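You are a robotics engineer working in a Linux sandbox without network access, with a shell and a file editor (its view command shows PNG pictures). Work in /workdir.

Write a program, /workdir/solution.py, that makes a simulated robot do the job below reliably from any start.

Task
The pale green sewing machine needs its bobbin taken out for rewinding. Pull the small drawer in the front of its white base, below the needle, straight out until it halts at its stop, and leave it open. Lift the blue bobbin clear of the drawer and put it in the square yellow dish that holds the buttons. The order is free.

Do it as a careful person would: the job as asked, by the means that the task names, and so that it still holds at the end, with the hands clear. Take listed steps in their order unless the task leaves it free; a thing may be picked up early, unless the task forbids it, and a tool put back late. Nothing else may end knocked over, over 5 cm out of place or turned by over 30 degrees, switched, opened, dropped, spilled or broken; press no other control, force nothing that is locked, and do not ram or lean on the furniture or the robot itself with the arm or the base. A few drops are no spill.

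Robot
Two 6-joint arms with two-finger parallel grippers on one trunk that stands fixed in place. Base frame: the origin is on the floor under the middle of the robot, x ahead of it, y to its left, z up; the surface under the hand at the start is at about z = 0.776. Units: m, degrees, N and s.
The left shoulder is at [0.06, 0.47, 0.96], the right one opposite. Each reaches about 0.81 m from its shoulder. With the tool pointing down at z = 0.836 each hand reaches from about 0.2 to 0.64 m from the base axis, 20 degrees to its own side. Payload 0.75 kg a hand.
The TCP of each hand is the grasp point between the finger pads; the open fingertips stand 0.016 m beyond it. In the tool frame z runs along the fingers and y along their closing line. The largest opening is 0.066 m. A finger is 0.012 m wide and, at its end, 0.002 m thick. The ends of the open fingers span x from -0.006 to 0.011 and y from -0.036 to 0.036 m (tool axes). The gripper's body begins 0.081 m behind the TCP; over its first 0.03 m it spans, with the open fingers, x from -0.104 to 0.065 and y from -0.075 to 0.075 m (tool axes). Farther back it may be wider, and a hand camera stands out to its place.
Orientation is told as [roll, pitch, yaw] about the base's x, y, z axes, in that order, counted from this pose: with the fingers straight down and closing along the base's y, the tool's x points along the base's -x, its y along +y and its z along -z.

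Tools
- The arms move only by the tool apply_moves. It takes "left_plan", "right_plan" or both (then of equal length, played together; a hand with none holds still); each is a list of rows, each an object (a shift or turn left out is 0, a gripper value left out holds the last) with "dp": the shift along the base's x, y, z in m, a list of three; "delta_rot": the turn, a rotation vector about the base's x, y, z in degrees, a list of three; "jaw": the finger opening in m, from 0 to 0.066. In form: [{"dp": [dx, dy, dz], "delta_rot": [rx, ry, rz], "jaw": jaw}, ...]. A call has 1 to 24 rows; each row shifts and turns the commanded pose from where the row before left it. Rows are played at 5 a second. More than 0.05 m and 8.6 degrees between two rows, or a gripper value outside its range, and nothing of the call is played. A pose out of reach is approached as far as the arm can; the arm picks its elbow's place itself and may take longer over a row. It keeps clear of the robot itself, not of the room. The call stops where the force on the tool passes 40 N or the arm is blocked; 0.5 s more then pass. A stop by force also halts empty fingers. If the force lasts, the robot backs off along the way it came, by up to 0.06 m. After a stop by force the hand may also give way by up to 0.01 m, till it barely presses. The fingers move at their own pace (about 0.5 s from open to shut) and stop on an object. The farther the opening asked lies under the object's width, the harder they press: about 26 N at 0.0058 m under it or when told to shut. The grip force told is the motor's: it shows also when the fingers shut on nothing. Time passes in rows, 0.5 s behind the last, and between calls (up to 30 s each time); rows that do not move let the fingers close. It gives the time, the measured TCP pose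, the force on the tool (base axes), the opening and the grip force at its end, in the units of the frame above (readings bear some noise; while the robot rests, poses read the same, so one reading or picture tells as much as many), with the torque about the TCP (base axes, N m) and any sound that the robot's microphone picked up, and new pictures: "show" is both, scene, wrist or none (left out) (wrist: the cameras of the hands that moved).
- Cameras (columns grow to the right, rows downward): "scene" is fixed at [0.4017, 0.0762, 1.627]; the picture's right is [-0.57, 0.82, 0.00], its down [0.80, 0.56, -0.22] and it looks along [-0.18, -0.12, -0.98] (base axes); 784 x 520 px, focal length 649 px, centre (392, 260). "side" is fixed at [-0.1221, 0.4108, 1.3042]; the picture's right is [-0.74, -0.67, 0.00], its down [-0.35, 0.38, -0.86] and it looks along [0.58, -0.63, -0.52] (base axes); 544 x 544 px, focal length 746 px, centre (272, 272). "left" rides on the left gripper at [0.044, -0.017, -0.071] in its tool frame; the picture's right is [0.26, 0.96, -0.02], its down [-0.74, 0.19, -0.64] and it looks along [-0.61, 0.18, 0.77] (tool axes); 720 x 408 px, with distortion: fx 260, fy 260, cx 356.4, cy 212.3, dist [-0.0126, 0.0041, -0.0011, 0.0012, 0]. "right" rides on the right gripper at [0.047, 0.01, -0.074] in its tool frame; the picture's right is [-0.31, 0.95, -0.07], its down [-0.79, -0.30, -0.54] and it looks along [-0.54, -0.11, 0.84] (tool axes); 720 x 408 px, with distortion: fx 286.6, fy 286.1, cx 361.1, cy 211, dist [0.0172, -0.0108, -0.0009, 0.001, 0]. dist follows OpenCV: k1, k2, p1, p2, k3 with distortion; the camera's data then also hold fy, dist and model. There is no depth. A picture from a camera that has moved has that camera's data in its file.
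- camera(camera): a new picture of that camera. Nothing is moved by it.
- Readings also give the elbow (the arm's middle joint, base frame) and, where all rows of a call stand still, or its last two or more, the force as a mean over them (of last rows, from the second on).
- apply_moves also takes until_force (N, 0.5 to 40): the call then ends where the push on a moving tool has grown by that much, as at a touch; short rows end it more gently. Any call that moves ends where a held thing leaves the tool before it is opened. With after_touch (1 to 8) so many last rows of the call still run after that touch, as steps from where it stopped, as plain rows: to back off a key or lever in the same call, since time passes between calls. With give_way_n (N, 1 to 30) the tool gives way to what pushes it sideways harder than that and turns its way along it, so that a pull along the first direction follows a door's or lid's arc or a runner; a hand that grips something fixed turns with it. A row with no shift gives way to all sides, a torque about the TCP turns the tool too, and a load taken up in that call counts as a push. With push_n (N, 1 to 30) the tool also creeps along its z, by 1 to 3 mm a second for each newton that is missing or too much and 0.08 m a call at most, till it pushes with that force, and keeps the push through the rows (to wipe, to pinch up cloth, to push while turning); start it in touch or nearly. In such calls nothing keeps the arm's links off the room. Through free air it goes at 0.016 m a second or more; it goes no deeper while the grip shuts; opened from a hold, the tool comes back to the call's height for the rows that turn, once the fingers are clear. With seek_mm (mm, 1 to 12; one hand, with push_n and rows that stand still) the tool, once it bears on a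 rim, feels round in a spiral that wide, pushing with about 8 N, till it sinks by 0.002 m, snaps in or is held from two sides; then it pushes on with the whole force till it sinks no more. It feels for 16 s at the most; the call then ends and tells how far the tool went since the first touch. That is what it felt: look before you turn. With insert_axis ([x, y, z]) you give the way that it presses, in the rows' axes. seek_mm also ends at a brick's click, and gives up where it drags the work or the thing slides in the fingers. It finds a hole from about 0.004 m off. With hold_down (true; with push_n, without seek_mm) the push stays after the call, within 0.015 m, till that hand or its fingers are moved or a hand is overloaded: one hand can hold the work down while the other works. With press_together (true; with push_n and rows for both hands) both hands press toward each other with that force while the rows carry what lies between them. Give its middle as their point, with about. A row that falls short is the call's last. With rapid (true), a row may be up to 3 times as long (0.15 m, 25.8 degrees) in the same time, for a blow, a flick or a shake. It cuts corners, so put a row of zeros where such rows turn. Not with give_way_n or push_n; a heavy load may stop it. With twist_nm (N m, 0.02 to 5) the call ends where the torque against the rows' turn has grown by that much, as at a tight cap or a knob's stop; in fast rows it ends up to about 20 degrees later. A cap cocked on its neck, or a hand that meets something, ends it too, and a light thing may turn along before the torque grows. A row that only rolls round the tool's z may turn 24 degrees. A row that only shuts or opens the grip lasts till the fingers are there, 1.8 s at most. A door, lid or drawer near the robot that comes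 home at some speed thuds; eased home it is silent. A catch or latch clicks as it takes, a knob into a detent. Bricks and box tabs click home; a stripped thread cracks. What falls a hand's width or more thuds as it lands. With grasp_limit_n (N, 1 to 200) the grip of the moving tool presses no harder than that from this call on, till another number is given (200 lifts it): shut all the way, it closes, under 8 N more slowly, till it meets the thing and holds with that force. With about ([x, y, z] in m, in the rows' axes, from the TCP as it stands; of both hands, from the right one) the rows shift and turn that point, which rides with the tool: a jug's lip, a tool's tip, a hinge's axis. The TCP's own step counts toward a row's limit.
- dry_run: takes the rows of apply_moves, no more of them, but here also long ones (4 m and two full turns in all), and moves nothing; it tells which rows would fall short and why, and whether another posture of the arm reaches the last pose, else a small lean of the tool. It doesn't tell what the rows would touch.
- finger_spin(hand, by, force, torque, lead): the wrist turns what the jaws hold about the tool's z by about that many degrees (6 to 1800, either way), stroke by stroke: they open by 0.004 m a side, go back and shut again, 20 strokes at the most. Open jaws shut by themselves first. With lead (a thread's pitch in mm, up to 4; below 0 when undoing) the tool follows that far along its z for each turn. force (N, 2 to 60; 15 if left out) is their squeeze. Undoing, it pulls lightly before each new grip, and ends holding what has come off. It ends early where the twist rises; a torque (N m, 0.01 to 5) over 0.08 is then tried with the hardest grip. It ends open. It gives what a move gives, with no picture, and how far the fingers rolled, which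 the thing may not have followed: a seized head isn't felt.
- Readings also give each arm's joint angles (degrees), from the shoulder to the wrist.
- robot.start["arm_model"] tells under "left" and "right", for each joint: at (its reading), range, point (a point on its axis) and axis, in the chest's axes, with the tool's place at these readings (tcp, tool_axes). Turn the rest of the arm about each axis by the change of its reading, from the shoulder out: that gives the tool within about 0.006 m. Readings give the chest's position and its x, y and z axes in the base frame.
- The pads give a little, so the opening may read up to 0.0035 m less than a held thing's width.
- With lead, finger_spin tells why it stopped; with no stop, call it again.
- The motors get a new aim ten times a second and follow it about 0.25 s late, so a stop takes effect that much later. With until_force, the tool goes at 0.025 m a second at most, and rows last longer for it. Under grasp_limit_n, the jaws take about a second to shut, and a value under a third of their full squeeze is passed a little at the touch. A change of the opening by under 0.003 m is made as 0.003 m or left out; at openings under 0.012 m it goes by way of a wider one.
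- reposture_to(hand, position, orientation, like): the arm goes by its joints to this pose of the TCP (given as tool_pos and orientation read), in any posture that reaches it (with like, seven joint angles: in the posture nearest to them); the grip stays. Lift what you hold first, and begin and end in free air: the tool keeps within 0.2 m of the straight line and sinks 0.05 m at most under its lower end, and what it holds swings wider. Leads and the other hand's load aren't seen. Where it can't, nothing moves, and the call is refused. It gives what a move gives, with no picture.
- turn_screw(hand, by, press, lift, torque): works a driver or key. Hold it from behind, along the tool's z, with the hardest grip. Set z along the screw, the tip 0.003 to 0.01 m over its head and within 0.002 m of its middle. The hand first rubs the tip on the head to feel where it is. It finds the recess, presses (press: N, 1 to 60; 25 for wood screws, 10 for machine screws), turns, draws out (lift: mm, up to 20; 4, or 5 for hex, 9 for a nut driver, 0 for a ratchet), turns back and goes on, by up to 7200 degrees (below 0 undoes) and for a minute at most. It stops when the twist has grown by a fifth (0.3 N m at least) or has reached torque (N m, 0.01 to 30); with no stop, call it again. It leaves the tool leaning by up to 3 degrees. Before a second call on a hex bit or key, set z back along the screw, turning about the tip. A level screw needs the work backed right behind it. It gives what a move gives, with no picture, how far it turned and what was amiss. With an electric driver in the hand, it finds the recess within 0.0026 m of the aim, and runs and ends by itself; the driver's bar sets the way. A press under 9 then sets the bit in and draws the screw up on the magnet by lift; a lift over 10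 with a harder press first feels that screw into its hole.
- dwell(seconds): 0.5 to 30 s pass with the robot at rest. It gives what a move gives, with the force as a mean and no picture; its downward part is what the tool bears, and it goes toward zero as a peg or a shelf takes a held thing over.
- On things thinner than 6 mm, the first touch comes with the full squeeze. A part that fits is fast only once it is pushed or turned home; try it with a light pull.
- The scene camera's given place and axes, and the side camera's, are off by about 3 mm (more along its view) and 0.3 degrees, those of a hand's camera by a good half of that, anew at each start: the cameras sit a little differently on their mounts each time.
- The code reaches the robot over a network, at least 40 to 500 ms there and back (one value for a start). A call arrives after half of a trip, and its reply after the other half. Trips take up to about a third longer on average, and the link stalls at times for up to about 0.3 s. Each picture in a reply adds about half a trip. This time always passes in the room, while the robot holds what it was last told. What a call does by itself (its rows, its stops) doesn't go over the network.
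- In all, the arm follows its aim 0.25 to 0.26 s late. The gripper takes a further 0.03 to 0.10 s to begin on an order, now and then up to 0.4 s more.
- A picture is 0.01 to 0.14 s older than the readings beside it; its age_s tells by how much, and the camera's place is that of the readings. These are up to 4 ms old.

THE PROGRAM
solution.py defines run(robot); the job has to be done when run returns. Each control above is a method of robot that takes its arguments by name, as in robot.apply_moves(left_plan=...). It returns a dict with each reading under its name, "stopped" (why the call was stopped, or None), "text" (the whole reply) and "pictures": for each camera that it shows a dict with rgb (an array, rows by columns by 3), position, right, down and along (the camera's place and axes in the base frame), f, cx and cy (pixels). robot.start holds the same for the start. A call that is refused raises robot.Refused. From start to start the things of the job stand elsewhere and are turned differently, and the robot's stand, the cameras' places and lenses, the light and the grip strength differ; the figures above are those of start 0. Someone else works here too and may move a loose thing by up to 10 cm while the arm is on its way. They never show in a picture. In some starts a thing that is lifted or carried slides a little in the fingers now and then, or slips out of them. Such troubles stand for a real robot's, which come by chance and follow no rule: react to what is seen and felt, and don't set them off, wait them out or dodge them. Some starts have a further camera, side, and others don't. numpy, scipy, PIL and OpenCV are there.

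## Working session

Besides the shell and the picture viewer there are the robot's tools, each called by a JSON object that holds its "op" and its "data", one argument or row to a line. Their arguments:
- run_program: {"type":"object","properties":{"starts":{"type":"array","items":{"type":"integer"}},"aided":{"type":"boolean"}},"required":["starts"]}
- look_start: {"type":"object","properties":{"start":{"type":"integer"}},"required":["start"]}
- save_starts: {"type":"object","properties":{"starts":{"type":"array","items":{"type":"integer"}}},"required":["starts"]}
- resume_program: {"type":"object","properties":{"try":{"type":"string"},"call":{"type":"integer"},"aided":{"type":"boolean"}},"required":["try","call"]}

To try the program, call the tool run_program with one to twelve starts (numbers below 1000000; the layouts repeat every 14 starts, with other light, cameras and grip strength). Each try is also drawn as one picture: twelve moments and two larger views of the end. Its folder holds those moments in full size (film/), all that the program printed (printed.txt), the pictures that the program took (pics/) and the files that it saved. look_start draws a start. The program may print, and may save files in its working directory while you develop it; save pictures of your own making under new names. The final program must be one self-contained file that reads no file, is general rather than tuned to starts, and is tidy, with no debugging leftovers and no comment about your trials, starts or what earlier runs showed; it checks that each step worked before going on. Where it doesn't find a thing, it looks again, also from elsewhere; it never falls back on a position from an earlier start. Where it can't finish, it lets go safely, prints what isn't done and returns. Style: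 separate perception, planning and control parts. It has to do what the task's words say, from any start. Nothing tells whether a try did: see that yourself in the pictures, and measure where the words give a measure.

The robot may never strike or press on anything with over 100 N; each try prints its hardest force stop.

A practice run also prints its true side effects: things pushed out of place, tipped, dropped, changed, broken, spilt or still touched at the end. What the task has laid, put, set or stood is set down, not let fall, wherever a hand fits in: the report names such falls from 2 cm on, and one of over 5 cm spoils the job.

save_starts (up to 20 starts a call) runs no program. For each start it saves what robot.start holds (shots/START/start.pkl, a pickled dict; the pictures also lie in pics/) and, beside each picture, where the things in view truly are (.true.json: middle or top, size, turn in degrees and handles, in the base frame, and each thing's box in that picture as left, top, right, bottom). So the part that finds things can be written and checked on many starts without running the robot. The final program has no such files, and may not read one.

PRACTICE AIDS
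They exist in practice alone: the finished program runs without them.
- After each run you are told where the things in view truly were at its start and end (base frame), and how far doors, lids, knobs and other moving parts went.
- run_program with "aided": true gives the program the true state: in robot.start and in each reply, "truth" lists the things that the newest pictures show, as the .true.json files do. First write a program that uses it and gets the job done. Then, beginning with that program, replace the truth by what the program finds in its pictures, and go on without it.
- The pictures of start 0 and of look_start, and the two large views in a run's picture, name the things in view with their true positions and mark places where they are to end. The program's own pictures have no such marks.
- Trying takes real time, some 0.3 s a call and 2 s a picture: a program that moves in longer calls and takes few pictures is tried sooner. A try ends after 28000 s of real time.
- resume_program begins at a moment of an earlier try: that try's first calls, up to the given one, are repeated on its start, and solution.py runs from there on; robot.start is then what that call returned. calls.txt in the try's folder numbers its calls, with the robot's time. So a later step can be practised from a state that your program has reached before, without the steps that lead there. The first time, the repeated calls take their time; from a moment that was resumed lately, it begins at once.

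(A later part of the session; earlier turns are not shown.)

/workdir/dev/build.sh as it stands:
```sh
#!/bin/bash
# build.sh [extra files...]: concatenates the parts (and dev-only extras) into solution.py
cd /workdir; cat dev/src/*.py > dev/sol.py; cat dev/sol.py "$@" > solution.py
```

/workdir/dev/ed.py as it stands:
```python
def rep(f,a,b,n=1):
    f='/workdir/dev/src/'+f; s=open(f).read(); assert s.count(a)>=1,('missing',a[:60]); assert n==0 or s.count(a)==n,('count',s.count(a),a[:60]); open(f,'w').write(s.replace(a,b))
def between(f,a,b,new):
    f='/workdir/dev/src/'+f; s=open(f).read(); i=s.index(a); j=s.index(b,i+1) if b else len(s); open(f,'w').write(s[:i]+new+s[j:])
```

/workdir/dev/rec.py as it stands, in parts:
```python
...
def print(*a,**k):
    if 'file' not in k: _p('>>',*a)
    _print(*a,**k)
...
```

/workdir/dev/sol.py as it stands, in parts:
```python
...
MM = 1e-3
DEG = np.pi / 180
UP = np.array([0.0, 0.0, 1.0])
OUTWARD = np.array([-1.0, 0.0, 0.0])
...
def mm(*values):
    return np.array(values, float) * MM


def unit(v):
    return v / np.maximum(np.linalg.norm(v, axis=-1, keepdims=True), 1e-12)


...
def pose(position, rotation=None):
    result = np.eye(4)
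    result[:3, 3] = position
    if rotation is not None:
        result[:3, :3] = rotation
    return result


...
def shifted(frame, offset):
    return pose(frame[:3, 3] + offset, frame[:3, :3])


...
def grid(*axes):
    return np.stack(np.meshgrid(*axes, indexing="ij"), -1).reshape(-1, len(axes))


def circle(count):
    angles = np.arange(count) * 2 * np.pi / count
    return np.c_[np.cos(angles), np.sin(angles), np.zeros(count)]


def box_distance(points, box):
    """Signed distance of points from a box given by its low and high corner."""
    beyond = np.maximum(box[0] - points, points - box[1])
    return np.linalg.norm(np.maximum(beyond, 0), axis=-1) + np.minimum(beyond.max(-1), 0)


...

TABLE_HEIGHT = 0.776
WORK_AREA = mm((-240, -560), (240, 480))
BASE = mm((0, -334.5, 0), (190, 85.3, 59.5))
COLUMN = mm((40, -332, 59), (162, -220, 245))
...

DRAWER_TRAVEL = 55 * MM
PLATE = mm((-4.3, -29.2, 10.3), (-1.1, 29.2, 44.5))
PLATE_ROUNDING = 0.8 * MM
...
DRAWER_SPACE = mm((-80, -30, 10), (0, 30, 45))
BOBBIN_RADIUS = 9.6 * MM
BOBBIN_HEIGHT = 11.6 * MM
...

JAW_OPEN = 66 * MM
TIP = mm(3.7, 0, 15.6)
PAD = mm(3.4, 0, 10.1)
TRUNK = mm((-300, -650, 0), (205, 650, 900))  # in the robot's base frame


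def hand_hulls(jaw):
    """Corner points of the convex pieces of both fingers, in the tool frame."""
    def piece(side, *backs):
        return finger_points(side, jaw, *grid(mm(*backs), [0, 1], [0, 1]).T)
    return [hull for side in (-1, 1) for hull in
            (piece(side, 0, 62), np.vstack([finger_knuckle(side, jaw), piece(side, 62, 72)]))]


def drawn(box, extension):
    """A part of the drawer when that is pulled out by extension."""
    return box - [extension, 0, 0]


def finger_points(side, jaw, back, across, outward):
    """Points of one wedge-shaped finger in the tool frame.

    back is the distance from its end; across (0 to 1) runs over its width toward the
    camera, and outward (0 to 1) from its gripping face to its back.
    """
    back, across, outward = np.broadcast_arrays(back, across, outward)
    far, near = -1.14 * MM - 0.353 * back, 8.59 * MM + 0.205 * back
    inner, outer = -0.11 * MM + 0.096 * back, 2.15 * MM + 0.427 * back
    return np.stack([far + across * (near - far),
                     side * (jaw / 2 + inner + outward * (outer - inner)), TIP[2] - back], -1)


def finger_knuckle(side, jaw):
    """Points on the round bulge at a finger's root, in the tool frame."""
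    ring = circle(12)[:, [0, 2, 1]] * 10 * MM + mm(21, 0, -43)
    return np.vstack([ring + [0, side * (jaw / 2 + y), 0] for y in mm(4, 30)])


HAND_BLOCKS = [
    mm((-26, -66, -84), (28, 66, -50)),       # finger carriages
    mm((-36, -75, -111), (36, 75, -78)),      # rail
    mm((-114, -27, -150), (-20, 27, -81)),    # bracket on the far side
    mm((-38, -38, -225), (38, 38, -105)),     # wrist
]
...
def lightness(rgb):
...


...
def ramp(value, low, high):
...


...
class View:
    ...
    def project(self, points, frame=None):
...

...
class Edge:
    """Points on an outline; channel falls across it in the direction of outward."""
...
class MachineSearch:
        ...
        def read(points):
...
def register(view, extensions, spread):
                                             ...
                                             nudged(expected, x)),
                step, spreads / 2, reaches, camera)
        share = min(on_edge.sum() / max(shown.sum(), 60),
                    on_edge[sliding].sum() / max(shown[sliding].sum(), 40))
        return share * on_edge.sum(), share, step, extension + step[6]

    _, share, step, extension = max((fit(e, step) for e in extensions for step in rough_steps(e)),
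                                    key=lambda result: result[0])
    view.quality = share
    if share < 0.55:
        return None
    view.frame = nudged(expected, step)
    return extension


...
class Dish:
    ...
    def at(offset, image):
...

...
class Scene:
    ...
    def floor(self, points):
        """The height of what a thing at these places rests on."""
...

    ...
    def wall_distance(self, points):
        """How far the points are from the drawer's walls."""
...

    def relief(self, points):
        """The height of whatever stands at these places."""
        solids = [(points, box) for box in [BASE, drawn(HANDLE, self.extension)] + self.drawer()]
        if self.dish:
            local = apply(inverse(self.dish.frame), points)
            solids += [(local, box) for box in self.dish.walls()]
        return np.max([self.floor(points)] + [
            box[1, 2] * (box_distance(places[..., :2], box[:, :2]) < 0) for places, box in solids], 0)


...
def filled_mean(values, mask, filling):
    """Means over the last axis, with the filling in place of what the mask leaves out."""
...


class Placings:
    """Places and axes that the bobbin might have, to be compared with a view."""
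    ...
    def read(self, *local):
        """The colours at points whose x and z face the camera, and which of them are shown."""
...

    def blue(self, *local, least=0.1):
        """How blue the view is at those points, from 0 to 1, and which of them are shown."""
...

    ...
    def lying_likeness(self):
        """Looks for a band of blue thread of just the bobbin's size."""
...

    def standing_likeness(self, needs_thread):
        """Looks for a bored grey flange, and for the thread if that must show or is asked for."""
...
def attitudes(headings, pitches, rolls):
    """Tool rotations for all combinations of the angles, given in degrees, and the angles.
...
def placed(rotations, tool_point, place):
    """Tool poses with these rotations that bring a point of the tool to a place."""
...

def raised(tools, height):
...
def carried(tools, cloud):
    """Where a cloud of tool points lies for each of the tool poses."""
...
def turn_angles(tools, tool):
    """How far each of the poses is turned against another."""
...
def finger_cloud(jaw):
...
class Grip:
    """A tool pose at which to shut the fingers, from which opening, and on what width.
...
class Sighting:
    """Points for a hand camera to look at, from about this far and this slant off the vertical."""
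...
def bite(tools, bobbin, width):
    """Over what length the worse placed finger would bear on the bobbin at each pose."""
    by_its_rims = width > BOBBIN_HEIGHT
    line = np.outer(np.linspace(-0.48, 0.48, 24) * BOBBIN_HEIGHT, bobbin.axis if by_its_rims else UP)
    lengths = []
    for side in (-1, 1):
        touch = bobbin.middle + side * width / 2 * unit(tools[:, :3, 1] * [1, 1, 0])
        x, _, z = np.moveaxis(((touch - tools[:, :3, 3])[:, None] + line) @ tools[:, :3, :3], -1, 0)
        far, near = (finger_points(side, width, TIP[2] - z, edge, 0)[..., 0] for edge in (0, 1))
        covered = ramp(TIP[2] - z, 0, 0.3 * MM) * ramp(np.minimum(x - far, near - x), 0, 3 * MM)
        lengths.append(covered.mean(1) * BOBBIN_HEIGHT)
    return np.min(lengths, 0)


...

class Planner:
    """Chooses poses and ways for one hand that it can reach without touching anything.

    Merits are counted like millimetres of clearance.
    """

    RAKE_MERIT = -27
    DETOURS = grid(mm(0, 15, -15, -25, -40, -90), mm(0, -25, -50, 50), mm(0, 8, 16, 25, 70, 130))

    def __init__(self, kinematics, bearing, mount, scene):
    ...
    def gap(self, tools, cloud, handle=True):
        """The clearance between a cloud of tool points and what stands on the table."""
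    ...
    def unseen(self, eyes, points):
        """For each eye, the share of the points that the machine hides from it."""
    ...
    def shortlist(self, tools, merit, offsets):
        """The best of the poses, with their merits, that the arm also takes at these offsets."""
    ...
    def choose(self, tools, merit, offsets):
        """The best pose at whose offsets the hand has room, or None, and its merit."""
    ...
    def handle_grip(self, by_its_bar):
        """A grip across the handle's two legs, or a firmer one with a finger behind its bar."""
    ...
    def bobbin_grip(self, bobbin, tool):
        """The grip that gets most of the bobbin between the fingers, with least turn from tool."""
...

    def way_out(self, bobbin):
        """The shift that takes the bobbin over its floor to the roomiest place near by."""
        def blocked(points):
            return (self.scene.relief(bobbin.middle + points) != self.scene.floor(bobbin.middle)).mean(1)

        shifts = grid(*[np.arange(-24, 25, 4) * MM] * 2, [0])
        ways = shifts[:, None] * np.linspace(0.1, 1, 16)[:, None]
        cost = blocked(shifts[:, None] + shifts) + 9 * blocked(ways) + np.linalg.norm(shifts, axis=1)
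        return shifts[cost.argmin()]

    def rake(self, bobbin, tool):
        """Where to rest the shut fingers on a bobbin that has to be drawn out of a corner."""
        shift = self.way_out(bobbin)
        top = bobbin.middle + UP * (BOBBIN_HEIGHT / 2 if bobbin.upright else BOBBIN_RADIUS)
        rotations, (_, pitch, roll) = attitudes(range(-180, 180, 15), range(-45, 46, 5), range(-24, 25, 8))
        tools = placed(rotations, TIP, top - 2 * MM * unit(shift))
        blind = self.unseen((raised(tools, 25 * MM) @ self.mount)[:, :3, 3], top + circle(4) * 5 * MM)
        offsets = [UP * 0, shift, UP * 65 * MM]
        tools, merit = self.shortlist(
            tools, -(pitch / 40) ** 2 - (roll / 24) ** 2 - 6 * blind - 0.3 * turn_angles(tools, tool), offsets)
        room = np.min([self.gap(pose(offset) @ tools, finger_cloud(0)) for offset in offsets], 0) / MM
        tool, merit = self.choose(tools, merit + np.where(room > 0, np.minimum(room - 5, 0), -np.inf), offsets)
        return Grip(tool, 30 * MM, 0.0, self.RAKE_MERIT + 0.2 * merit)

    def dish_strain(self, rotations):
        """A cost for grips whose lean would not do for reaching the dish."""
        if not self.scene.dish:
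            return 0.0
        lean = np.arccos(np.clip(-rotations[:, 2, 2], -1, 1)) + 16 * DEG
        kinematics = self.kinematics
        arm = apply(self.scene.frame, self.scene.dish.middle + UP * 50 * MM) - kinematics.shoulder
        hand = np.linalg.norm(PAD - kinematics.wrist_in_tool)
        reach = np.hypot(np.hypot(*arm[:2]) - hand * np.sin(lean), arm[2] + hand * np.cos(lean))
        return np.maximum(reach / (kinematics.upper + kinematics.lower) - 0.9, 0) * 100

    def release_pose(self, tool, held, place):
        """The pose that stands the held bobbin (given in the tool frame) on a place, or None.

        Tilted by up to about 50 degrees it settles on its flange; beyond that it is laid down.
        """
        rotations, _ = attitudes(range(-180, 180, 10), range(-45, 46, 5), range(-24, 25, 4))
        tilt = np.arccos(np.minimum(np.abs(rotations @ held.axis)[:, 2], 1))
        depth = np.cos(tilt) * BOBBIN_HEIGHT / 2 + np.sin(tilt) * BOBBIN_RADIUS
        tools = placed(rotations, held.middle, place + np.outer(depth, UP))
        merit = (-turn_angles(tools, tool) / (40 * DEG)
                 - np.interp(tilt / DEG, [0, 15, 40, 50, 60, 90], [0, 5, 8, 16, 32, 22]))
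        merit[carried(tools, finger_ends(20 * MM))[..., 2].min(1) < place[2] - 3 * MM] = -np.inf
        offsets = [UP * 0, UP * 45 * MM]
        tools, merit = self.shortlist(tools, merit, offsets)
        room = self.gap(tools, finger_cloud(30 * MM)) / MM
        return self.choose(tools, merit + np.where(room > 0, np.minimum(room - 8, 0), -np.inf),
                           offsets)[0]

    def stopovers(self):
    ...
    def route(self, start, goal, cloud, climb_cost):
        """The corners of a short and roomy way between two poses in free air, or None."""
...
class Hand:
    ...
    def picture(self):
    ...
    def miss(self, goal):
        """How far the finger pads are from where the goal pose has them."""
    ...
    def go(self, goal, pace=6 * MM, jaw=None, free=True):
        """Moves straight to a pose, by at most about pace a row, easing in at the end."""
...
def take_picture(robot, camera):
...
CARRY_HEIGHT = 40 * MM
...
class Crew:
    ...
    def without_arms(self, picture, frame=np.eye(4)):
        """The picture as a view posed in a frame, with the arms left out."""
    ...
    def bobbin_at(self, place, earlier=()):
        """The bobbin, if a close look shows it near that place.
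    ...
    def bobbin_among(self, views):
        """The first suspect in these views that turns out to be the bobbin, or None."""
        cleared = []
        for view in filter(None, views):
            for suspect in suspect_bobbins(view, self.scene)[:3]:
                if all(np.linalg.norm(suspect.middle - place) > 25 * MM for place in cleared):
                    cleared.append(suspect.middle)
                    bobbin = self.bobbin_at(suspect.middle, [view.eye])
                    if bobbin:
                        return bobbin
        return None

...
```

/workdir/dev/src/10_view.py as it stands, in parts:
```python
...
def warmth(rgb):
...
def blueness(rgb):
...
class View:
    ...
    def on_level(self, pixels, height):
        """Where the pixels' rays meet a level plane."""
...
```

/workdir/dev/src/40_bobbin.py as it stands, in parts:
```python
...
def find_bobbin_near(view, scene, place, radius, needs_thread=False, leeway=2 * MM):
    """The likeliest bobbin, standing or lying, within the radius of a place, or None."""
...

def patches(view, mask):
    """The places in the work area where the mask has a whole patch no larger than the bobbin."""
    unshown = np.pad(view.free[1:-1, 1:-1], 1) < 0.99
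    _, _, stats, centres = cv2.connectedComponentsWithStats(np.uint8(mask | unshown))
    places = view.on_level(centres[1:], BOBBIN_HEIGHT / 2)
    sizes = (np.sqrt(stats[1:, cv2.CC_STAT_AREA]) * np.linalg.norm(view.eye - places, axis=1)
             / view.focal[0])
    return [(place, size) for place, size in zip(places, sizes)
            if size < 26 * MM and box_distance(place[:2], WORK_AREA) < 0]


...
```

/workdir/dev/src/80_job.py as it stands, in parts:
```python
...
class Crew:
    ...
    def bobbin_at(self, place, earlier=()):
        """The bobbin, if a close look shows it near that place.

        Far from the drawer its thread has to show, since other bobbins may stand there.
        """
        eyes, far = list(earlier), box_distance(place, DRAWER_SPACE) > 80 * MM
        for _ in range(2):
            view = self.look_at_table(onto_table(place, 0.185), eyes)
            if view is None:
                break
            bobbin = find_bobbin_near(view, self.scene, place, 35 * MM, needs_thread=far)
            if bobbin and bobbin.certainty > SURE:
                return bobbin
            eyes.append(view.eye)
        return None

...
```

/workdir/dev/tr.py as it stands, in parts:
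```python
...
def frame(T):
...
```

View /workdir/dev/a.png

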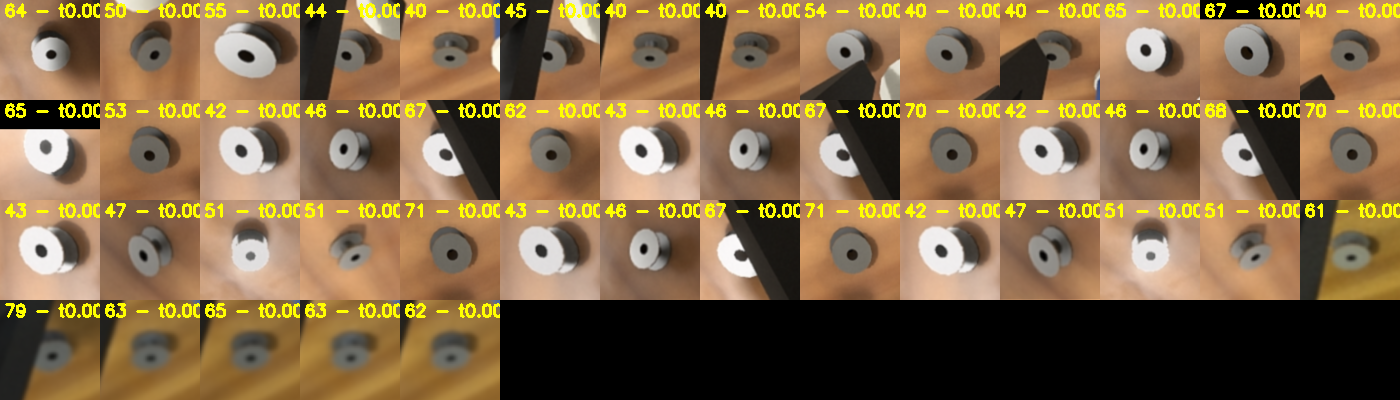

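```bash
cd /workdir/dev && cat > tmp.py <<'E'
from ed import *
between('40_bobbin.py','def patches',None,'''def patches(view, mask, smallest):
    """The places in the work area where the mask has a whole patch of up to the bobbin's size."""
    unshown = np.pad(view.free[1:-1, 1:-1], 1) < 0.99
    _, _, stats, centres = cv2.connectedComponentsWithStats(np.uint8(mask | unshown))
    places = view.on_level(centres[1:], BOBBIN_HEIGHT / 2)
    sizes = np.sqrt(stats[1:, cv2.CC_STAT_AREA]) * np.linalg.norm(view.eye - places, axis=1)
    return [place for place, size in zip(places, sizes / view.focal[0])
            if smallest < size < 26 * MM and box_distance(place[:2], WORK_AREA) < 0]


def suspect_bobbins(view, scene):
    """What may be the bobbin among the blue and grey patches, the nearest to the drawer first."""
    found = [find_bobbin_near(view, scene, place, 14 * MM, needs_thread=True)
             for place in patches(view, blueness(view.rgb) > 0.3, 3 * MM)]
    found += [find_bobbin_near(view, scene, place, 14 * MM)
              for place in patches(view, warmth(view.rgb) < 0.3, 10 * MM)]
    return sorted(filter(None, found), key=lambda bobbin: np.linalg.norm(bobbin.middle))
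''')
rep('80_job.py','''        eyes, far = list(earlier), box_distance(place, DRAWER_SPACE) > 80 * MM
        for _ in range(2):
''','''        eyes, far = list(earlier), box_distance(place, DRAWER_SPACE) > 100 * MM
        for _ in range(3 if far else 2):
''')
E
python tmp.py && cat src/10_view.py src/30_dish.py
```

```text
# --------------------------------------------------------------------------------------
# Perception: pictures and edge fitting
# --------------------------------------------------------------------------------------

def log_ratio(rgb, a, b):
    return np.log((rgb[..., a] + 10) / (rgb[..., b] + 10))


def lightness(rgb):
    return np.log(rgb.mean(-1) + 10)


def darkness(rgb):
    return -0.5 * np.log(np.minimum(rgb.max(-1), 130) + 25)


def warmth(rgb):
    return log_ratio(rgb, 0, 2)


def greyness(rgb):
    return -np.maximum(warmth(rgb), 0)


def paleness(rgb):
    return 0.5 * lightness(rgb) + greyness(rgb)


def greenness(rgb):
    return 2.5 * np.maximum(log_ratio(rgb, 1, 0), -0.25) + 0.15 * lightness(rgb)


def yellowness(rgb):
    red, green, blue = np.moveaxis(rgb, -1, 0)
    return (2 * np.minimum(red, green) - red - blue) / (0.5 * red + 40)


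def blueness(rgb):
    return np.log((rgb[..., 2] + 10) / (np.maximum(rgb[..., 0], 0.8 * rgb[..., 1]) + 10))


def ramp(value, low, high):
    return np.clip((value - low) / (high - low), 0, 1)


def surest(findings):
    return max(filter(None, findings), key=lambda finding: finding.certainty, default=None)


def camera_pose(picture):
    """The camera's given pose in the robot's base frame."""
    axes = np.array([picture["right"], picture["down"], picture["along"]], float).T
    return pose(picture["position"], Rotation.from_matrix(axes).as_matrix())


class View:
    """An undistorted picture with the pose of its camera."""

    def __init__(self, picture, frame):
        self.frame = frame
        self.focal = np.array([picture["f"], picture.get("fy") or picture["f"]], float)
        self.centre = np.array([picture["cx"], picture["cy"]], float) - 0.5
        rgb = np.asarray(picture["rgb"], np.float32)
        self.free = np.ones(rgb.shape[:2], np.float32)
        if picture.get("dist") is not None:
            matrix = np.diag([*self.focal, 1.0])
            matrix[:2, 2] = self.centre
            dist = np.asarray(picture["dist"], float)
            rgb, self.free = (cv2.undistort(image, matrix, dist) for image in (rgb, self.free))
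        self.rgb = cv2.GaussianBlur(rgb, (0, 0), 0.7)

    @property
    def eye(self):
        return self.frame[:3, 3]

    def project(self, points, frame=None):
        frame = self.frame if frame is None else frame
        local = (points - frame[:3, 3]) @ frame[:3, :3]
        return self.centre + self.focal * local[..., :2] / np.maximum(local[..., 2:], 1e-4)

    def on_level(self, pixels, height):
        """Where the pixels' rays meet a level plane."""
        flat = (np.asarray(pixels, float) - self.centre) / self.focal
        ray = np.concatenate([flat, np.ones_like(flat[..., :1])], -1) @ self.frame[:3, :3].T
        return self.eye + ray * (height - self.eye[2]) / np.minimum(ray[..., 2:], -1e-3)

    @staticmethod
    def lookup(image, pixels):
        """The image's values at these pixels, zero outside it."""
        flat = np.clip(pixels.reshape(-1, 2), -9, 9000).astype(np.float32)
        padded = np.zeros((len(flat) // 1024 + 1, 1024, 2), np.float32)
        padded.reshape(-1, 2)[:len(flat)] = flat
        values = cv2.remap(image, padded, None, cv2.INTER_LINEAR)
        values = values.reshape(-1, *image.shape[2:])[:len(flat)]
        return values.reshape(pixels.shape[:-1] + image.shape[2:])

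    def shows(self, pixels):
        return self.lookup(self.free, pixels) > 0.99

    def colours(self, points):
        """The colours at these points, and whether the picture shows them."""
        pixels = self.project(points)
        return self.lookup(self.rgb, pixels), self.shows(pixels)

    def mask_out(self, points, frame=None):
        """Leaves the convex shape spanned by the points out of all further work."""
        pixels = np.clip(self.project(points, frame), -3000, 3000)
        hull = cv2.convexHull(pixels.round().astype(np.int32))
        cv2.fillConvexPoly(self.free, hull, 0)
        cv2.polylines(self.free, [hull], True, 0, 5)


@dataclass
class Edge:
    """Points on an outline; channel falls across it in the direction of outward."""
    points: np.ndarray
    along: np.ndarray
    outward: np.ndarray
    channel: object
    part: str = ""

    def __post_init__(self):
        self.points, self.along, self.outward = np.broadcast_arrays(
            self.points, self.along, self.outward)

    def only(self, kept):
        return Edge(self.points[kept], self.along[kept], self.outward[kept], self.channel, self.part)


class Outline:
    """Edges gathered into arrays, to be matched with a view."""

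    def __init__(self, edges):
        self.points, self.along, self.outward = (
            np.vstack([getattr(e, name) for e in edges]) for name in ("points", "along", "outward"))
        counts = [len(e.points) for e in edges]
        self.channels = list(dict.fromkeys(e.channel for e in edges))
        self.channel = np.repeat([self.channels.index(e.channel) for e in edges], counts)
        self.part = np.repeat([e.part for e in edges], counts)

    def normals(self, view, frame=None):
        """Unit vectors in the picture that cross the edges outward."""
        pixels = view.project(self.points, frame)
        along = unit(view.project(self.points + 1e-4 * self.along, frame) - pixels)
        normals = along[:, ::-1] * [-1, 1]
        outward = view.project(self.points + 1e-4 * self.outward, frame) - pixels
        return normals * np.sign((normals * outward).sum(1, keepdims=True))

    def values(self, colours):
        """Each edge point's own channel, for colours indexed by edge point first."""
        result = np.zeros(colours.shape[:-1], np.float32)
        for index, channel in enumerate(self.channels):
            result[self.channel == index] = channel(colours[self.channel == index])
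        return result

    def match(self, view, pixels, normals, reach):
        """Seeks each edge point within reach pixels; gives places, which found, which shown."""
        offsets = np.arange(-reach - 4, reach + 4.01, 0.5)
        line = pixels[:, None] + offsets[:, None] * normals[:, None]
        along = (normals[:, ::-1] * [-1, 1])[:, None]
        profile = np.mean([view.lookup(view.rgb, line + k * along) for k in (-1.5, 0, 1.5)], 0)
        shown = view.shows(line)
        usable = shown[:, 2:-14] & shown[:, 14:-2] & shown[:, 8:-8]
        value = self.values(profile)
        fall = (value[:, 5:-11] - value[:, 11:-5]) * usable
        nearness = 1 - 0.5 * (offsets[8:-8] / reach) ** 2
        peak = np.pad((fall[:, 1:-1] >= fall[:, :-2]) & (fall[:, 1:-1] >= fall[:, 2:]),
                      ((0, 0), (1, 1)))
        best = (np.minimum(fall, 0.3) * nearness * peak).argmax(1)
        rows = np.arange(len(pixels))
        found = (fall[rows, best] > 0.07) & peak[rows, best]
        local = profile[rows[:, None], best[:, None] + np.arange(2, 15)]
        contrast = local[:, 10] - local[:, 2]
        slope = np.einsum("nkc,nc->nk", local[:, 2:] - local[:, :-2], contrast)
        weight = np.maximum(slope - 0.5 * slope[:, 2:-2].max(1, keepdims=True), 0) + 1e-9
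        fine = (weight * np.arange(-5, 6)).sum(1) / weight.sum(1) * 0.5
        places = pixels + (offsets[8:-8][best] + fine)[:, None] * normals
        return places, found, usable[:, usable.shape[1] // 2]

    def fit(self, view, pixels_of, start, spread, reaches, frame=None, tolerance=1.2):
        """Fits the parameters of pixels_of, expected within spread of zero, to the view.

        Gives the parameters, which points then lie on an edge, and which are shown.
        """
        normals = self.normals(view, frame)
        x = np.asarray(start, float) / spread
        for reach in reaches:
            pixels = pixels_of(x * spread)
            places, found, shown = self.match(view, pixels, normals, reach)
            slopes = np.stack([((pixels_of((x + 1e-3 * axis) * spread) - pixels) * normals).sum(1)
                               for axis in np.eye(len(x))], 1) * 1e3
            for _ in range(5):
                miss = ((places - pixels_of(x * spread)) * normals).sum(1)
                weight = found / (1 + (miss / (0.3 * reach)) ** 2) ** 2 * min(1, 3 / reach)
                x = x + np.linalg.solve(slopes.T @ (slopes * weight[:, None]) + np.eye(len(x)),
                                        slopes.T @ (weight * miss) - x)
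        return x * spread, found & shown & (np.abs(miss) < tolerance), shown

    def support(self, view, pixels, normals, gap):
        """How well each of many placings (points by placings by 2) agrees with the view."""
        inner, outer = pixels - gap * normals[:, None], pixels + gap * normals[:, None]
        fall = self.values(view.lookup(view.rgb, inner)) - self.values(view.lookup(view.rgb, outer))
        return np.where(view.shows(inner) & view.shows(outer), ramp(fall, 0.03, 0.25), 0.3)


def calibrate_mount(picture, tool, jaw):
    """A hand camera's pose in the tool frame, corrected by the outline of the open fingers."""
    mount = inverse(tool) @ camera_pose(picture)
    edges = []
    back = np.arange(4, 38, 1.5) * MM
    for side in (-1, 1):
        middle = finger_points(side, jaw, 20 * MM, 0.6, 0.3)
        for points in (finger_points(side, jaw, back, 1, 1), finger_points(side, jaw, back, 0, 0),
                       finger_points(side, jaw, 0, np.linspace(0.2, 0.8, 10), 0)):
            along = unit(points[-1] - points[0])
            outward = points[0] - middle
            edges.append(Edge(points, along, unit(outward - along * (outward @ along)), darkness))
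    outline, view = Outline(edges), View(picture, mount)
    spread = np.r_[mm(1.8, 1.8, 1.8), np.full(3, 0.17 * DEG)] * 2
    step, on_edge, shown = outline.fit(
        view, lambda x: view.project(outline.points, nudged(mount, x)), np.zeros(6), spread,
        (22, 14, 8, 4, 2.5, 2.5))
    return nudged(mount, step) if on_edge.sum() > 0.5 * shown.sum() else mount


# --------------------------------------------------------------------------------------
# Perception: the dish
# --------------------------------------------------------------------------------------

@dataclass
class Dish:
    frame: np.ndarray
    side: float
    certainty: float = 0.0
    free_spot: np.ndarray = None

    @property
    def middle(self):
        return self.frame[:3, 3]

    def walls(self):
        """Its four walls as boxes in its own frame."""
        outside = np.array([[-self.side / 2] * 2 + [0], [self.side / 2] * 2 + [DISH_HEIGHT]])
        return walls(outside, outside + [[DISH_WALL], [-DISH_WALL]])

    def holds(self, points):
        return np.abs(apply(inverse(self.frame), points)[..., :2]).max(-1) < self.side / 2


def spot_dish(view):
    """The placing of the dish on the table that best explains the yellow in the view."""
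    cell = 4 * MM
    xs, ys = (np.arange(low, high, cell) for low, high in WORK_AREA.T)
    places = grid(xs, ys, [0]).reshape(len(xs), len(ys), 3)

    def from_above(points):
        colours, shown = view.colours(points)
        shown[shown] = ~hidden(view.eye, points[shown], MACHINE + [DRAWER_SPACE])
        yellow = np.maximum(yellowness(colours), 0) * ramp(warmth(colours), 0.3, 0.5)
        return np.float32(np.dstack([yellow, shown]))

    def at(offset, image):
        shift = np.array([[1, 0, -offset[1] / cell], [0, 1, -offset[0] / cell]])
        return cv2.warpAffine(image, shift, image.shape[1::-1])

    def evidence(image, outward):
        """For a wall at each place: its support, whether it shows, its yellow and the square."""
        inner, outer = at(outward * -6 * MM, image), at(outward * 6 * MM, image)
        yellow, shown = inner[..., :1], inner[..., 1:] + outer[..., 1:] > 1.9
        edge = ramp(yellow - outer[..., :1], 0.04, 0.16) * ramp(yellow, 0.08, 0.18)
        return np.dstack([edge - 0.35, shown, yellow, yellow ** 2]) * shown

    def best_placing(yaw, side, evidences):
        support, shown, yellow, square = np.moveaxis(sum(
            at(side * (outward / 2 + share * np.cross(UP, outward)), image)
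            for outward, image in evidences for share in np.linspace(-0.4, 0.4, 8)) / 8, -1, 0)
        uneven = np.sqrt(np.maximum(square * shown / (yellow ** 2 + 1e-6) - 1, 0))
        score = support * ramp(uneven, 0.7, 0.15)
        return Dish(pose(places.reshape(-1, 3)[score.argmax()], turn(UP * yaw)), side, score.max())

    foot, rim = from_above(places), from_above(places + UP * DISH_HEIGHT)
    spots = []
    for yaw in np.arange(0, 90, 9) * DEG:
        evidences = [(outward, np.where((view.eye - places) @ outward[:, None] > 0,
                                        evidence(foot, outward), evidence(rim, outward)))
                     for outward in circle(4) @ turn(UP * yaw).T]
        spots += [best_placing(yaw, DISH_SIDE * scale, evidences) for scale in (0.92, 1, 1.08)]
    return surest(spots)


def fit_dish(view, dish, known):
    """Fits the dish's place, turn and size to its outline, or gives None if that doesn't fit."""
    edges = []
    shares = np.linspace(-0.42, 0.42, 25)
    for outward in circle(4) @ dish.frame[:3, :3].T:
        along = np.cross(UP, outward)
        foot = dish.middle + dish.side * (outward / 2 + np.outer(shares, along))
        height = 0 if outward @ (view.eye - foot[0]) > 0 else DISH_HEIGHT
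        edges.append(Edge(foot + UP * height, along, outward, yellowness))
    outline = Outline(edges)
    side, doubt = (known.side, 0.012) if known else (DISH_SIDE, 0.04)
    local = apply(inverse(dish.frame), outline.points) * [side / dish.side, side / dish.side, 1]
    zoom = max(0.8 * MM * view.focal[0] / np.linalg.norm(view.eye - dish.middle), 1)

    def frame_of(x):
        return nudged(dish.frame, np.r_[x[:3], UP * x[3]])

    x, on_edge, shown = outline.fit(
        view, lambda x: view.project(apply(frame_of(x), local * (1 + x[4]))),
        np.r_[0, 0, 0, 0, dish.side / side - 1], np.r_[mm(8, 8, 1), 6 * DEG, doubt / 4],
        zoom * np.array([14, 10, 7, 5, 4]), tolerance=2.5 * zoom)
    shown &= ~hidden(view.eye, outline.points, MACHINE + [DRAWER_SPACE])
    each_way = (on_edge & shown).reshape(2, 2, -1).sum((0, 2))
    if each_way.sum() < max(0.7 * shown.sum(), 25 if each_way.min() >= 4 else 36):
        return None
    return Dish(frame_of(x), side * (1 + x[4]), on_edge.mean())


def find_dish(view, known=None):
    """The yellow dish with things in it, with a free place on its floor, or None.

    An earlier finding, if known, tells its size and where it may still be.
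    """
    rough = spot_dish(view)
    dish = surest(fit_dish(view, guess, known) for guess in (known, rough) if guess)
    if dish is None or rough.certainty < 0.55:
        return None
    steps = np.arange(-38, 39) * MM
    local = grid(steps, steps, [DISH_FLOOR]).reshape(len(steps), -1, 3)
    colours, shown = view.colours(apply(dish.frame, local + UP * BUTTON_HEIGHT / 2))
    if shown.mean() < 0.3:
        return None
    yellow = yellowness(colours)
    taken = shown & (yellow < 0.4 * np.percentile(yellow[shown], 70))
    if not 0.02 < taken[shown].mean() < 0.6:
        return None
    room = np.minimum(cv2.distanceTransform(np.uint8(~taken), cv2.DIST_L2, 5) * MM, 18 * MM)
    off_middle = np.linalg.norm(local[..., :2], axis=-1)
    merit = np.where(off_middle < 30 * MM, room - 0.4 * off_middle, -1)
    dish.free_spot = apply(dish.frame, local.reshape(-1, 3)[merit.argmax()])
    return dish
```

```bash
cd /workdir/dev && cat > tmp.py <<'E'
from ed import *
rep('20_machine.py','    view.quality = share\n','')
between('00_head.py','JAW_OPEN = 66',None,'''TRUNK = mm((-300, -650, 0), (205, 650, 900))  # in the robot's base frame

# The hand, in the tool frame: the middle between the fingers' ends, and between their pads.
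TIP = mm(3.7, 0, 15.6)
PAD = mm(3.4, 0, 10.1)
HAND_BLOCKS = [
    mm((-26, -66, -84), (28, 66, -50)),       # finger carriages
    mm((-36, -75, -111), (36, 75, -78)),      # rail
    mm((-114, -27, -150), (-20, 27, -81)),    # bracket on the far side
    mm((-38, -38, -225), (38, 38, -105)),     # wrist
]
JAW_OPEN = 66 * MM


def drawn(box, extension):
    """A part of the drawer when that is pulled out by extension."""
    return box - [extension, 0, 0]


def finger_points(side, jaw, back, across, outward):
    """Points of one wedge-shaped finger in the tool frame.

    back is the distance from its end; across (0 to 1) runs over its width toward the
    camera, and outward (0 to 1) from its gripping face to its back.
    """
    back, across, outward = np.broadcast_arrays(back, across, outward)
    far, near = -1.14 * MM - 0.353 * back, 8.59 * MM + 0.205 * back
    inner, outer = -0.11 * MM + 0.096 * back, 2.15 * MM + 0.427 * back
    return np.stack([far + across * (near - far),
                     side * (jaw / 2 + inner + outward * (outer - inner)), TIP[2] - back], -1)


def finger_knuckle(side, jaw):
    """Points on the round bulge at a finger's root, in the tool frame."""
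    ring = circle(12)[:, [0, 2, 1]] * 10 * MM + mm(21, 0, -43)
    return np.vstack([ring + [0, side * (jaw / 2 + y), 0] for y in mm(4, 30)])


def finger_hulls(jaw):
    """Corner points of the convex pieces of both fingers, in the tool frame."""
    def piece(side, *backs):
        return finger_points(side, jaw, *grid(mm(*backs), [0, 1], [0, 1]).T)

    return [hull for side in (-1, 1) for hull in
            (piece(side, 0, 62), np.vstack([finger_knuckle(side, jaw), piece(side, 62, 72)]))]
''')
rep('70_arm.py','hand_hulls','finger_hulls',0)
rep('00_head.py','''TABLE_HEIGHT = 0.776
WORK_AREA = mm((-240, -560), (240, 480))
BASE =''','''TABLE_HEIGHT = 0.776  # roughly, in the robot's base frame; the cameras tell the rest
WORK_AREA = mm((-240, -560), (240, 480))

# The machine, as boxes given by their low and high corners.
BASE =''')
rep('00_head.py','''DRAWER_TRAVEL = 55 * MM
''','''# The drawer when it is shut, and the space that it may take up.
DRAWER_TRAVEL = 55 * MM
''')
E
python tmp.py && ./build.sh && awk 'length>100{print FILENAME": "FNR": "length}' src/*.py | wc -l; awk 'length>100{print FILENAME":"FNR": "$0}' src/*.py; python - <<'E'
import re,ast
s=open('/workdir/solution.py').read(); t=ast.parse(s)
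names=set()
for n in ast.walk(t):
    if isinstance(n,(ast.FunctionDef,ast.ClassDef)): names.add(n.name)
    if isinstance(n,ast.Name) and isinstance(n.ctx,ast.Store): names.add(n.id)
    if isinstance(n,ast.Attribute) and isinstance(n.ctx,ast.Store): names.add(n.attr)
    if isinstance(n,ast.arg): names.add(n.arg)
print([n for n in names if len(re.findall(r'\b'+n+r'\b',s))<2])
E
grep -n "hand_hulls" *.py | grep -v "^sol.py"; python -m pyflakes sol.py 2>&1 | head
```

```text
35
src/10_view.py:129:         return Edge(self.points[kept], self.along[kept], self.outward[kept], self.channel, self.part)
src/20_machine.py:91:         coloured = np.maximum(ramp(warmth(view.rgb), 0.3, 0.42), ramp(warmth(view.rgb), -0.25, -0.4))
src/20_machine.py:94:         self.maps = cv2.GaussianBlur(np.float32(np.dstack([pale, coloured, pale * green])), (0, 0), 2)
src/40_bobbin.py:45:             box[1, 2] * (box_distance(places[..., :2], box[:, :2]) < 0) for places, box in solids], 0)
src/40_bobbin.py:101:         ring = self.view.on_level(self.view.project(self.middles), 0)[:, None] + circle(16) * 19 * MM
src/40_bobbin.py:109:         ends = filled_mean(*self.blue(*(self.ARC[2:5] + self.FACE * end for end in (-1.05, 1.05))), 0.7)
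src/40_bobbin.py:118:         depth = np.where(collar_shown, lightness(collar) - lightness(bore).mean(1, keepdims=True), 2)
src/40_bobbin.py:125:         stray = filled_mean(*self.blue(circle(12) * 13 * MM + self.FACE * 1.5, circle(4)[1::2] * 13 * MM,
src/40_bobbin.py:148:         middles[:, 2] = scene.floor(middles) + np.where(axes[:, 2], BOBBIN_HEIGHT / 2, BOBBIN_RADIUS)
src/40_bobbin.py:150:         likeness = placings.standing_likeness(needs_thread) if axes[0, 2] else placings.lying_likeness()
src/40_bobbin.py:151:         cramped = np.where(axes[:, 2], BOBBIN_RADIUS, BOBBIN_HEIGHT / 2) - scene.wall_distance(middles)
src/50_kin.py:22:         self.upper, self.lower = (np.linalg.norm(elbow - end) for end in (self.shoulder, self.wrist))
src/50_kin.py:70:         return ((joints > self.limits[:, 0] + margin) & (joints < self.limits[:, 1] - margin)).all(-1)
src/50_kin.py:142:     clouds = [grid(*(np.linspace(low, high, int((high - low) / 0.026) + 2) for low, high in block.T))
src/60_plan.py:53:     line = np.outer(np.linspace(-0.48, 0.48, 24) * BOBBIN_HEIGHT, bobbin.axis if by_its_rims else UP)
src/60_plan.py:181:         """Opens the grip further, as long as it gets as deep and no finger passes the tray's wall."""
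src/60_plan.py:201:             return (self.scene.relief(bobbin.middle + points) != self.scene.floor(bobbin.middle)).mean(1)
src/60_plan.py:205:         cost = blocked(shifts[:, None] + shifts) + 9 * blocked(ways) + np.linalg.norm(shifts, axis=1)
src/60_plan.py:212:         rotations, (_, pitch, roll) = attitudes(range(-180, 180, 15), range(-45, 46, 5), range(-24, 25, 8))
src/60_plan.py:214:         blind = self.unseen((raised(tools, 25 * MM) @ self.mount)[:, :3, 3], top + circle(4) * 5 * MM)
src/60_plan.py:217:             tools, -(pitch / 40) ** 2 - (roll / 24) ** 2 - 6 * blind - 0.3 * turn_angles(tools, tool), offsets)
src/60_plan.py:218:         room = np.min([self.gap(pose(offset) @ tools, finger_cloud(0)) for offset in offsets], 0) / MM
src/60_plan.py:219:         tool, merit = self.choose(tools, merit + np.where(room > 0, np.minimum(room - 5, 0), -np.inf), offsets)
src/60_plan.py:289:             return np.linalg.norm(np.diff(carried(np.array(tools), PAD[None])[:, 0], axis=0), axis=1)
src/70_arm.py:181:         tools = self.planner.line(self.tool, goal, np.sin(np.arange(1, rows + 1) / rows * np.pi / 2))
src/70_arm.py:211:         corners = self.planner.route(self.tool, goal, np.vstack([finger_cloud(self.arm.jaw), extra]),
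src/80_job.py:36:         edge = 0.25 if self.machine is None else side * (self.machine[1, 3] + BASE[int(side > 0), 1])
src/80_job.py:53:             front = Sighting(grid(mm(-30) - self.scene.extension, mm(-20, 20), mm(30)), 0.19, 25 * DEG)
src/80_job.py:65:         return [self.without_arms(take_picture(self.robot, name), frame) for name in self.fixed_cameras]
src/80_job.py:188:             return self.bobbin_at(last_place) or self.bobbin_among([self.hand and self.hand.picture()])
src/80_job.py:308:             return (max(hand.planner.handle_grip(False).merit, hand.planner.handle_grip(True).merit - 20)
src/80_job.py:351:         hand.go(shifted(hand.tool, OUTWARD * max(hand.miss(stop)[0] - 4 * MM, 2 * MM)), 5 * MM, free=False)
src/80_job.py:386:         """Moves the grip and the bobbin to where the hand now sees the latter; False if it can't."""
src/80_job.py:394:             shift = (seen.middle - bobbin.middle) * (ramp(seen.certainty, 0.25, 0.55) if close else 1)
src/80_job.py:451:         lifted = shifted(hand.tool, clear_of_base + UP * (CARRY_HEIGHT - scene.floor(bobbin.middle)))
['run', '__post_init__']
tmp.py:49:rep('70_arm.py','hand_hulls','finger_hulls',0)
python3.13: No module named pyflakes
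```

```bash
cd /workdir/dev && cp -r src src_bak6 && cat > tmp.py <<'E'
from ed import *
rep('10_view.py','''        return Edge(self.points[kept], self.along[kept], self.outward[kept], self.channel, self.part)
''','''        return Edge(self.points[kept], self.along[kept], self.outward[kept],
                    self.channel, self.part)
''')
rep('20_machine.py','''        coloured = np.maximum(ramp(warmth(view.rgb), 0.3, 0.42), ramp(warmth(view.rgb), -0.25, -0.4))
''','''        warm = warmth(view.rgb)
        coloured = np.maximum(ramp(warm, 0.3, 0.42), ramp(warm, -0.25, -0.4))
''')
rep('20_machine.py','''        self.maps = cv2.GaussianBlur(np.float32(np.dstack([pale, coloured, pale * green])), (0, 0), 2)
''','''        maps = np.float32(np.dstack([pale, coloured, pale * green]))
        self.maps = cv2.GaussianBlur(maps, (0, 0), 2)
''')
f='40_bobbin.py'
rep(f,'''        return np.max([self.floor(points)] + [
            box[1, 2] * (box_distance(places[..., :2], box[:, :2]) < 0) for places, box in solids], 0)
''','''        tops = [box[1, 2] * (box_distance(at[..., :2], box[:, :2]) < 0) for at, box in solids]
        return np.max([self.floor(points)] + tops, 0)
''')
rep(f,'''        ring = self.view.on_level(self.view.project(self.middles), 0)[:, None] + circle(16) * 19 * MM
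''','''        behind = self.view.on_level(self.view.project(self.middles), 0)
        ring = behind[:, None] + circle(16) * 19 * MM
''')
rep(f,'''        ends = filled_mean(*self.blue(*(self.ARC[2:5] + self.FACE * end for end in (-1.05, 1.05))), 0.7)
''','''        beyond = [self.ARC[2:5] + self.FACE * end for end in (-1.05, 1.05)]
        ends = filled_mean(*self.blue(*beyond), 0.7)
''')
rep(f,'''        depth = np.where(collar_shown, lightness(collar) - lightness(bore).mean(1, keepdims=True), 2)
''','''        depth = np.where(collar_shown, lightness(collar) - lightness(bore).mean(1)[:, None], 2)
''')
rep(f,'''        stray = filled_mean(*self.blue(circle(12) * 13 * MM + self.FACE * 1.5, circle(4)[1::2] * 13 * MM,
                                       self.ARC * 1.35 - self.FACE * 1.7, least=0.25), 0.0)
''','''        around = [circle(12) * 13 * MM + self.FACE * 1.5, circle(4)[1::2] * 13 * MM,
                  self.ARC * 1.35 - self.FACE * 1.7]
        stray = filled_mean(*self.blue(*around, least=0.25), 0.0)
''')
rep(f,'''        middles[:, 2] = scene.floor(middles) + np.where(axes[:, 2], BOBBIN_HEIGHT / 2, BOBBIN_RADIUS)
        placings = Placings(view, scene, middles, axes)
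        likeness = placings.standing_likeness(needs_thread) if axes[0, 2] else placings.lying_likeness()
        cramped = np.where(axes[:, 2], BOBBIN_RADIUS, BOBBIN_HEIGHT / 2) - scene.wall_distance(middles)
''','''        upright = axes[0, 2] > 0
        middles[:, 2] = scene.floor(middles) + (BOBBIN_HEIGHT / 2 if upright else BOBBIN_RADIUS)
        placings = Placings(view, scene, middles, axes)
        likeness = (placings.standing_likeness(needs_thread) if upright
                    else placings.lying_likeness())
        cramped = (BOBBIN_RADIUS if upright else BOBBIN_HEIGHT / 2) - scene.wall_distance(middles)
''')
f='50_kin.py'
rep(f,'''        self.upper, self.lower = (np.linalg.norm(elbow - end) for end in (self.shoulder, self.wrist))
''','''        self.upper, self.lower = np.linalg.norm(elbow - [self.shoulder, self.wrist], axis=1)
''')
rep(f,'''        return ((joints > self.limits[:, 0] + margin) & (joints < self.limits[:, 1] - margin)).all(-1)
''','''        low, high = self.limits.T
        return ((joints > low + margin) & (joints < high - margin)).all(-1)
''')
rep(f,'''    clouds = [grid(*(np.linspace(low, high, int((high - low) / 0.026) + 2) for low, high in block.T))
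              for block in blocks]
''','''    clouds = [grid(*(np.linspace(low, high, int((high - low) / (26 * MM)) + 2)
                     for low, high in block.T)) for block in blocks]
''')
f='60_plan.py'
rep(f,'''    by_its_rims = width > BOBBIN_HEIGHT
    line = np.outer(np.linspace(-0.48, 0.48, 24) * BOBBIN_HEIGHT, bobbin.axis if by_its_rims else UP)
''','''    by_its_rims = width > BOBBIN_HEIGHT
    along = bobbin.axis if by_its_rims else UP
    line = np.outer(np.linspace(-0.48, 0.48, 24) * BOBBIN_HEIGHT, along)
''')
rep(f,"Opens the grip further, as long as it gets as deep and no finger passes the tray's wall.","Opens the grip further, while it gets as deep and no finger passes the tray's wall.")
between(f,'    def way_out','    def dish_strain','''    def way_out(self, bobbin):
        """The shift that takes the bobbin over its floor to the roomiest place near by."""
        def blocked(offsets):
            heights = self.scene.relief(bobbin.middle + offsets)
            return (heights != self.scene.floor(bobbin.middle)).mean(1)

        shifts = grid(*[np.arange(-24, 25, 4) * MM] * 2, [0])
        around, ways = shifts[:, None] + shifts, shifts[:, None] * np.linspace(0.1, 1, 16)[:, None]
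        cost = blocked(around) + 9 * blocked(ways) + np.linalg.norm(shifts, axis=1)
        return shifts[cost.argmin()]

    def rake(self, bobbin, tool):
        """Where to rest the shut fingers on a bobbin that has to be drawn out of a corner."""
        shift = self.way_out(bobbin)
        top = bobbin.middle + UP * (BOBBIN_HEIGHT / 2 if bobbin.upright else BOBBIN_RADIUS)
        rotations, (_, pitch, roll) = attitudes(
            range(-180, 180, 15), range(-45, 46, 5), range(-24, 25, 8))
        tools = placed(rotations, TIP, top - 2 * MM * unit(shift))
        eyes = (raised(tools, 25 * MM) @ self.mount)[:, :3, 3]
        merit = -((pitch / 40) ** 2 + (roll / 24) ** 2 + 0.3 * turn_angles(tools, tool)
                  + 6 * self.unseen(eyes, top + circle(4) * 5 * MM))
        offsets = [UP * 0, shift, UP * 65 * MM]
        tools, merit = self.shortlist(tools, merit, offsets)
        room = np.min([self.gap(pose(offset) @ tools, finger_cloud(0)) for offset in offsets], 0)
        tool, merit = self.choose(tools, merit - shortfall(room, 5 * MM), offsets)
        return Grip(tool, 30 * MM, 0.0, self.RAKE_MERIT + 0.2 * merit)

''')
rep(f,'''        room = self.gap(tools, finger_cloud(30 * MM)) / MM
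        return self.choose(tools, merit + np.where(room > 0, np.minimum(room - 8, 0), -np.inf),
                           offsets)[0]
''','''        room = self.gap(tools, finger_cloud(30 * MM))
        return self.choose(tools, merit - shortfall(room, 8 * MM), offsets)[0]
''')
rep(f,'''class Planner:
''','''def shortfall(room, wanted):
    """The cost of having less room than wanted; infinite where there is none."""
    return np.where(room > 0, np.maximum(wanted - room, 0) / MM, np.inf)


class Planner:
''')
rep(f,'''            return np.linalg.norm(np.diff(carried(np.array(tools), PAD[None])[:, 0], axis=0), axis=1)
''','''            pads = carried(np.array(tools), PAD[None])[:, 0]
            return np.linalg.norm(np.diff(pads, axis=0), axis=1)
''')
f='70_arm.py'
rep(f,'''        tools = self.planner.line(self.tool, goal, np.sin(np.arange(1, rows + 1) / rows * np.pi / 2))
''','''        shares = np.sin(np.arange(1, rows + 1) / rows * np.pi / 2)
        tools = self.planner.line(self.tool, goal, shares)
''')
rep(f,'''        corners = self.planner.route(self.tool, goal, np.vstack([finger_cloud(self.arm.jaw), extra]),
                                     climb_cost=8 if self.load else 0)
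''','''        cloud = np.vstack([finger_cloud(self.arm.jaw), extra])
        corners = self.planner.route(self.tool, goal, cloud, climb_cost=8 if self.load else 0)
''')
f='80_job.py'
rep(f,'''        edge = 0.25 if self.machine is None else side * (self.machine[1, 3] + BASE[int(side > 0), 1])
''','''        end = BASE[int(side > 0), 1]
        edge = 0.25 if self.machine is None else side * (self.machine[1, 3] + end)
''')
rep(f,'''            front = Sighting(grid(mm(-30) - self.scene.extension, mm(-20, 20), mm(30)), 0.19, 25 * DEG)
''','''            handle = grid(mm(-30) - self.scene.extension, mm(-20, 20), mm(30))
            front = Sighting(handle, 0.19, 25 * DEG)
''')
rep(f,'''        return [self.without_arms(take_picture(self.robot, name), frame) for name in self.fixed_cameras]
''','''        pictures = [take_picture(self.robot, name) for name in self.fixed_cameras]
        return [self.without_arms(picture, frame) for picture in pictures]
''')
rep(f,'''            return self.bobbin_at(last_place) or self.bobbin_among([self.hand and self.hand.picture()])
''','''            return (self.bobbin_at(last_place)
                    or self.bobbin_among([self.hand.picture()] if self.hand else []))
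''')
rep(f,'for view in filter(None, views):','for view in views:')
rep(f,'''            return (max(hand.planner.handle_grip(False).merit, hand.planner.handle_grip(True).merit - 20)
                    + max(planner.bobbin_grip(typical, hand.tool).merit, -30))
''','''            by_legs, by_bar = (hand.planner.handle_grip(way).merit for way in (False, True))
            return (max(by_legs, by_bar - 20)
                    + max(planner.bobbin_grip(typical, hand.tool).merit, -30))
''')
rep(f,'''        hand.go(shifted(hand.tool, OUTWARD * max(hand.miss(stop)[0] - 4 * MM, 2 * MM)), 5 * MM, free=False)
''','''        free_run = max(hand.miss(stop)[0] - 4 * MM, 2 * MM)
        hand.go(shifted(hand.tool, OUTWARD * free_run), 5 * MM, free=False)
''')
rep(f,"Moves the grip and the bobbin to where the hand now sees the latter; False if it can't.","Moves grip and bobbin to where the hand now sees the latter; False if it can't.")
rep(f,'''            shift = (seen.middle - bobbin.middle) * (ramp(seen.certainty, 0.25, 0.55) if close else 1)
''','''            trust = ramp(seen.certainty, 0.25, 0.55) if close else 1
            shift = trust * (seen.middle - bobbin.middle)
''')
rep(f,'''        lifted = shifted(hand.tool, clear_of_base + UP * (CARRY_HEIGHT - scene.floor(bobbin.middle)))
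''','''        lift = UP * (CARRY_HEIGHT - scene.floor(bobbin.middle))
        lifted = shifted(hand.tool, clear_of_base + lift)
''')
E
python tmp.py && ./build.sh dev/rec.py && awk 'length>100{print FILENAME":"FNR": "$0}' src/*.py; python -c "import sol"; wc -l sol.py; python t_tray.py 2>&1 | tail -5
```

```text
2167 sol.py
60 [0.   0.37 0.84 0.92] [ 0.6  1.5 99. ] [('011:0 62', 99, None, None), ('011:0 64', 99, None, None), ('011:5 71', np.float64(1.4), np.float64(0.39), np.True_), ('011:5 74', 99, None, None)]
79 [0 0 0 0 0 0]
```

```bash
cd /workdir/dev && cp sol.py /tmp/sol_new.py && cp ../runs/018_start32/solution.py /tmp/old.py 2>/dev/null; ls ../runs/018_start32; du -sh ../runs; df -h /workdir | tail -1
```

```text
calls.txt
film
film.png
log.txt
pics
printed.txt
rec.pkl
solution.py
3.6G	../runs
/dev/vda        252G  6.2G   75G   8% /
```

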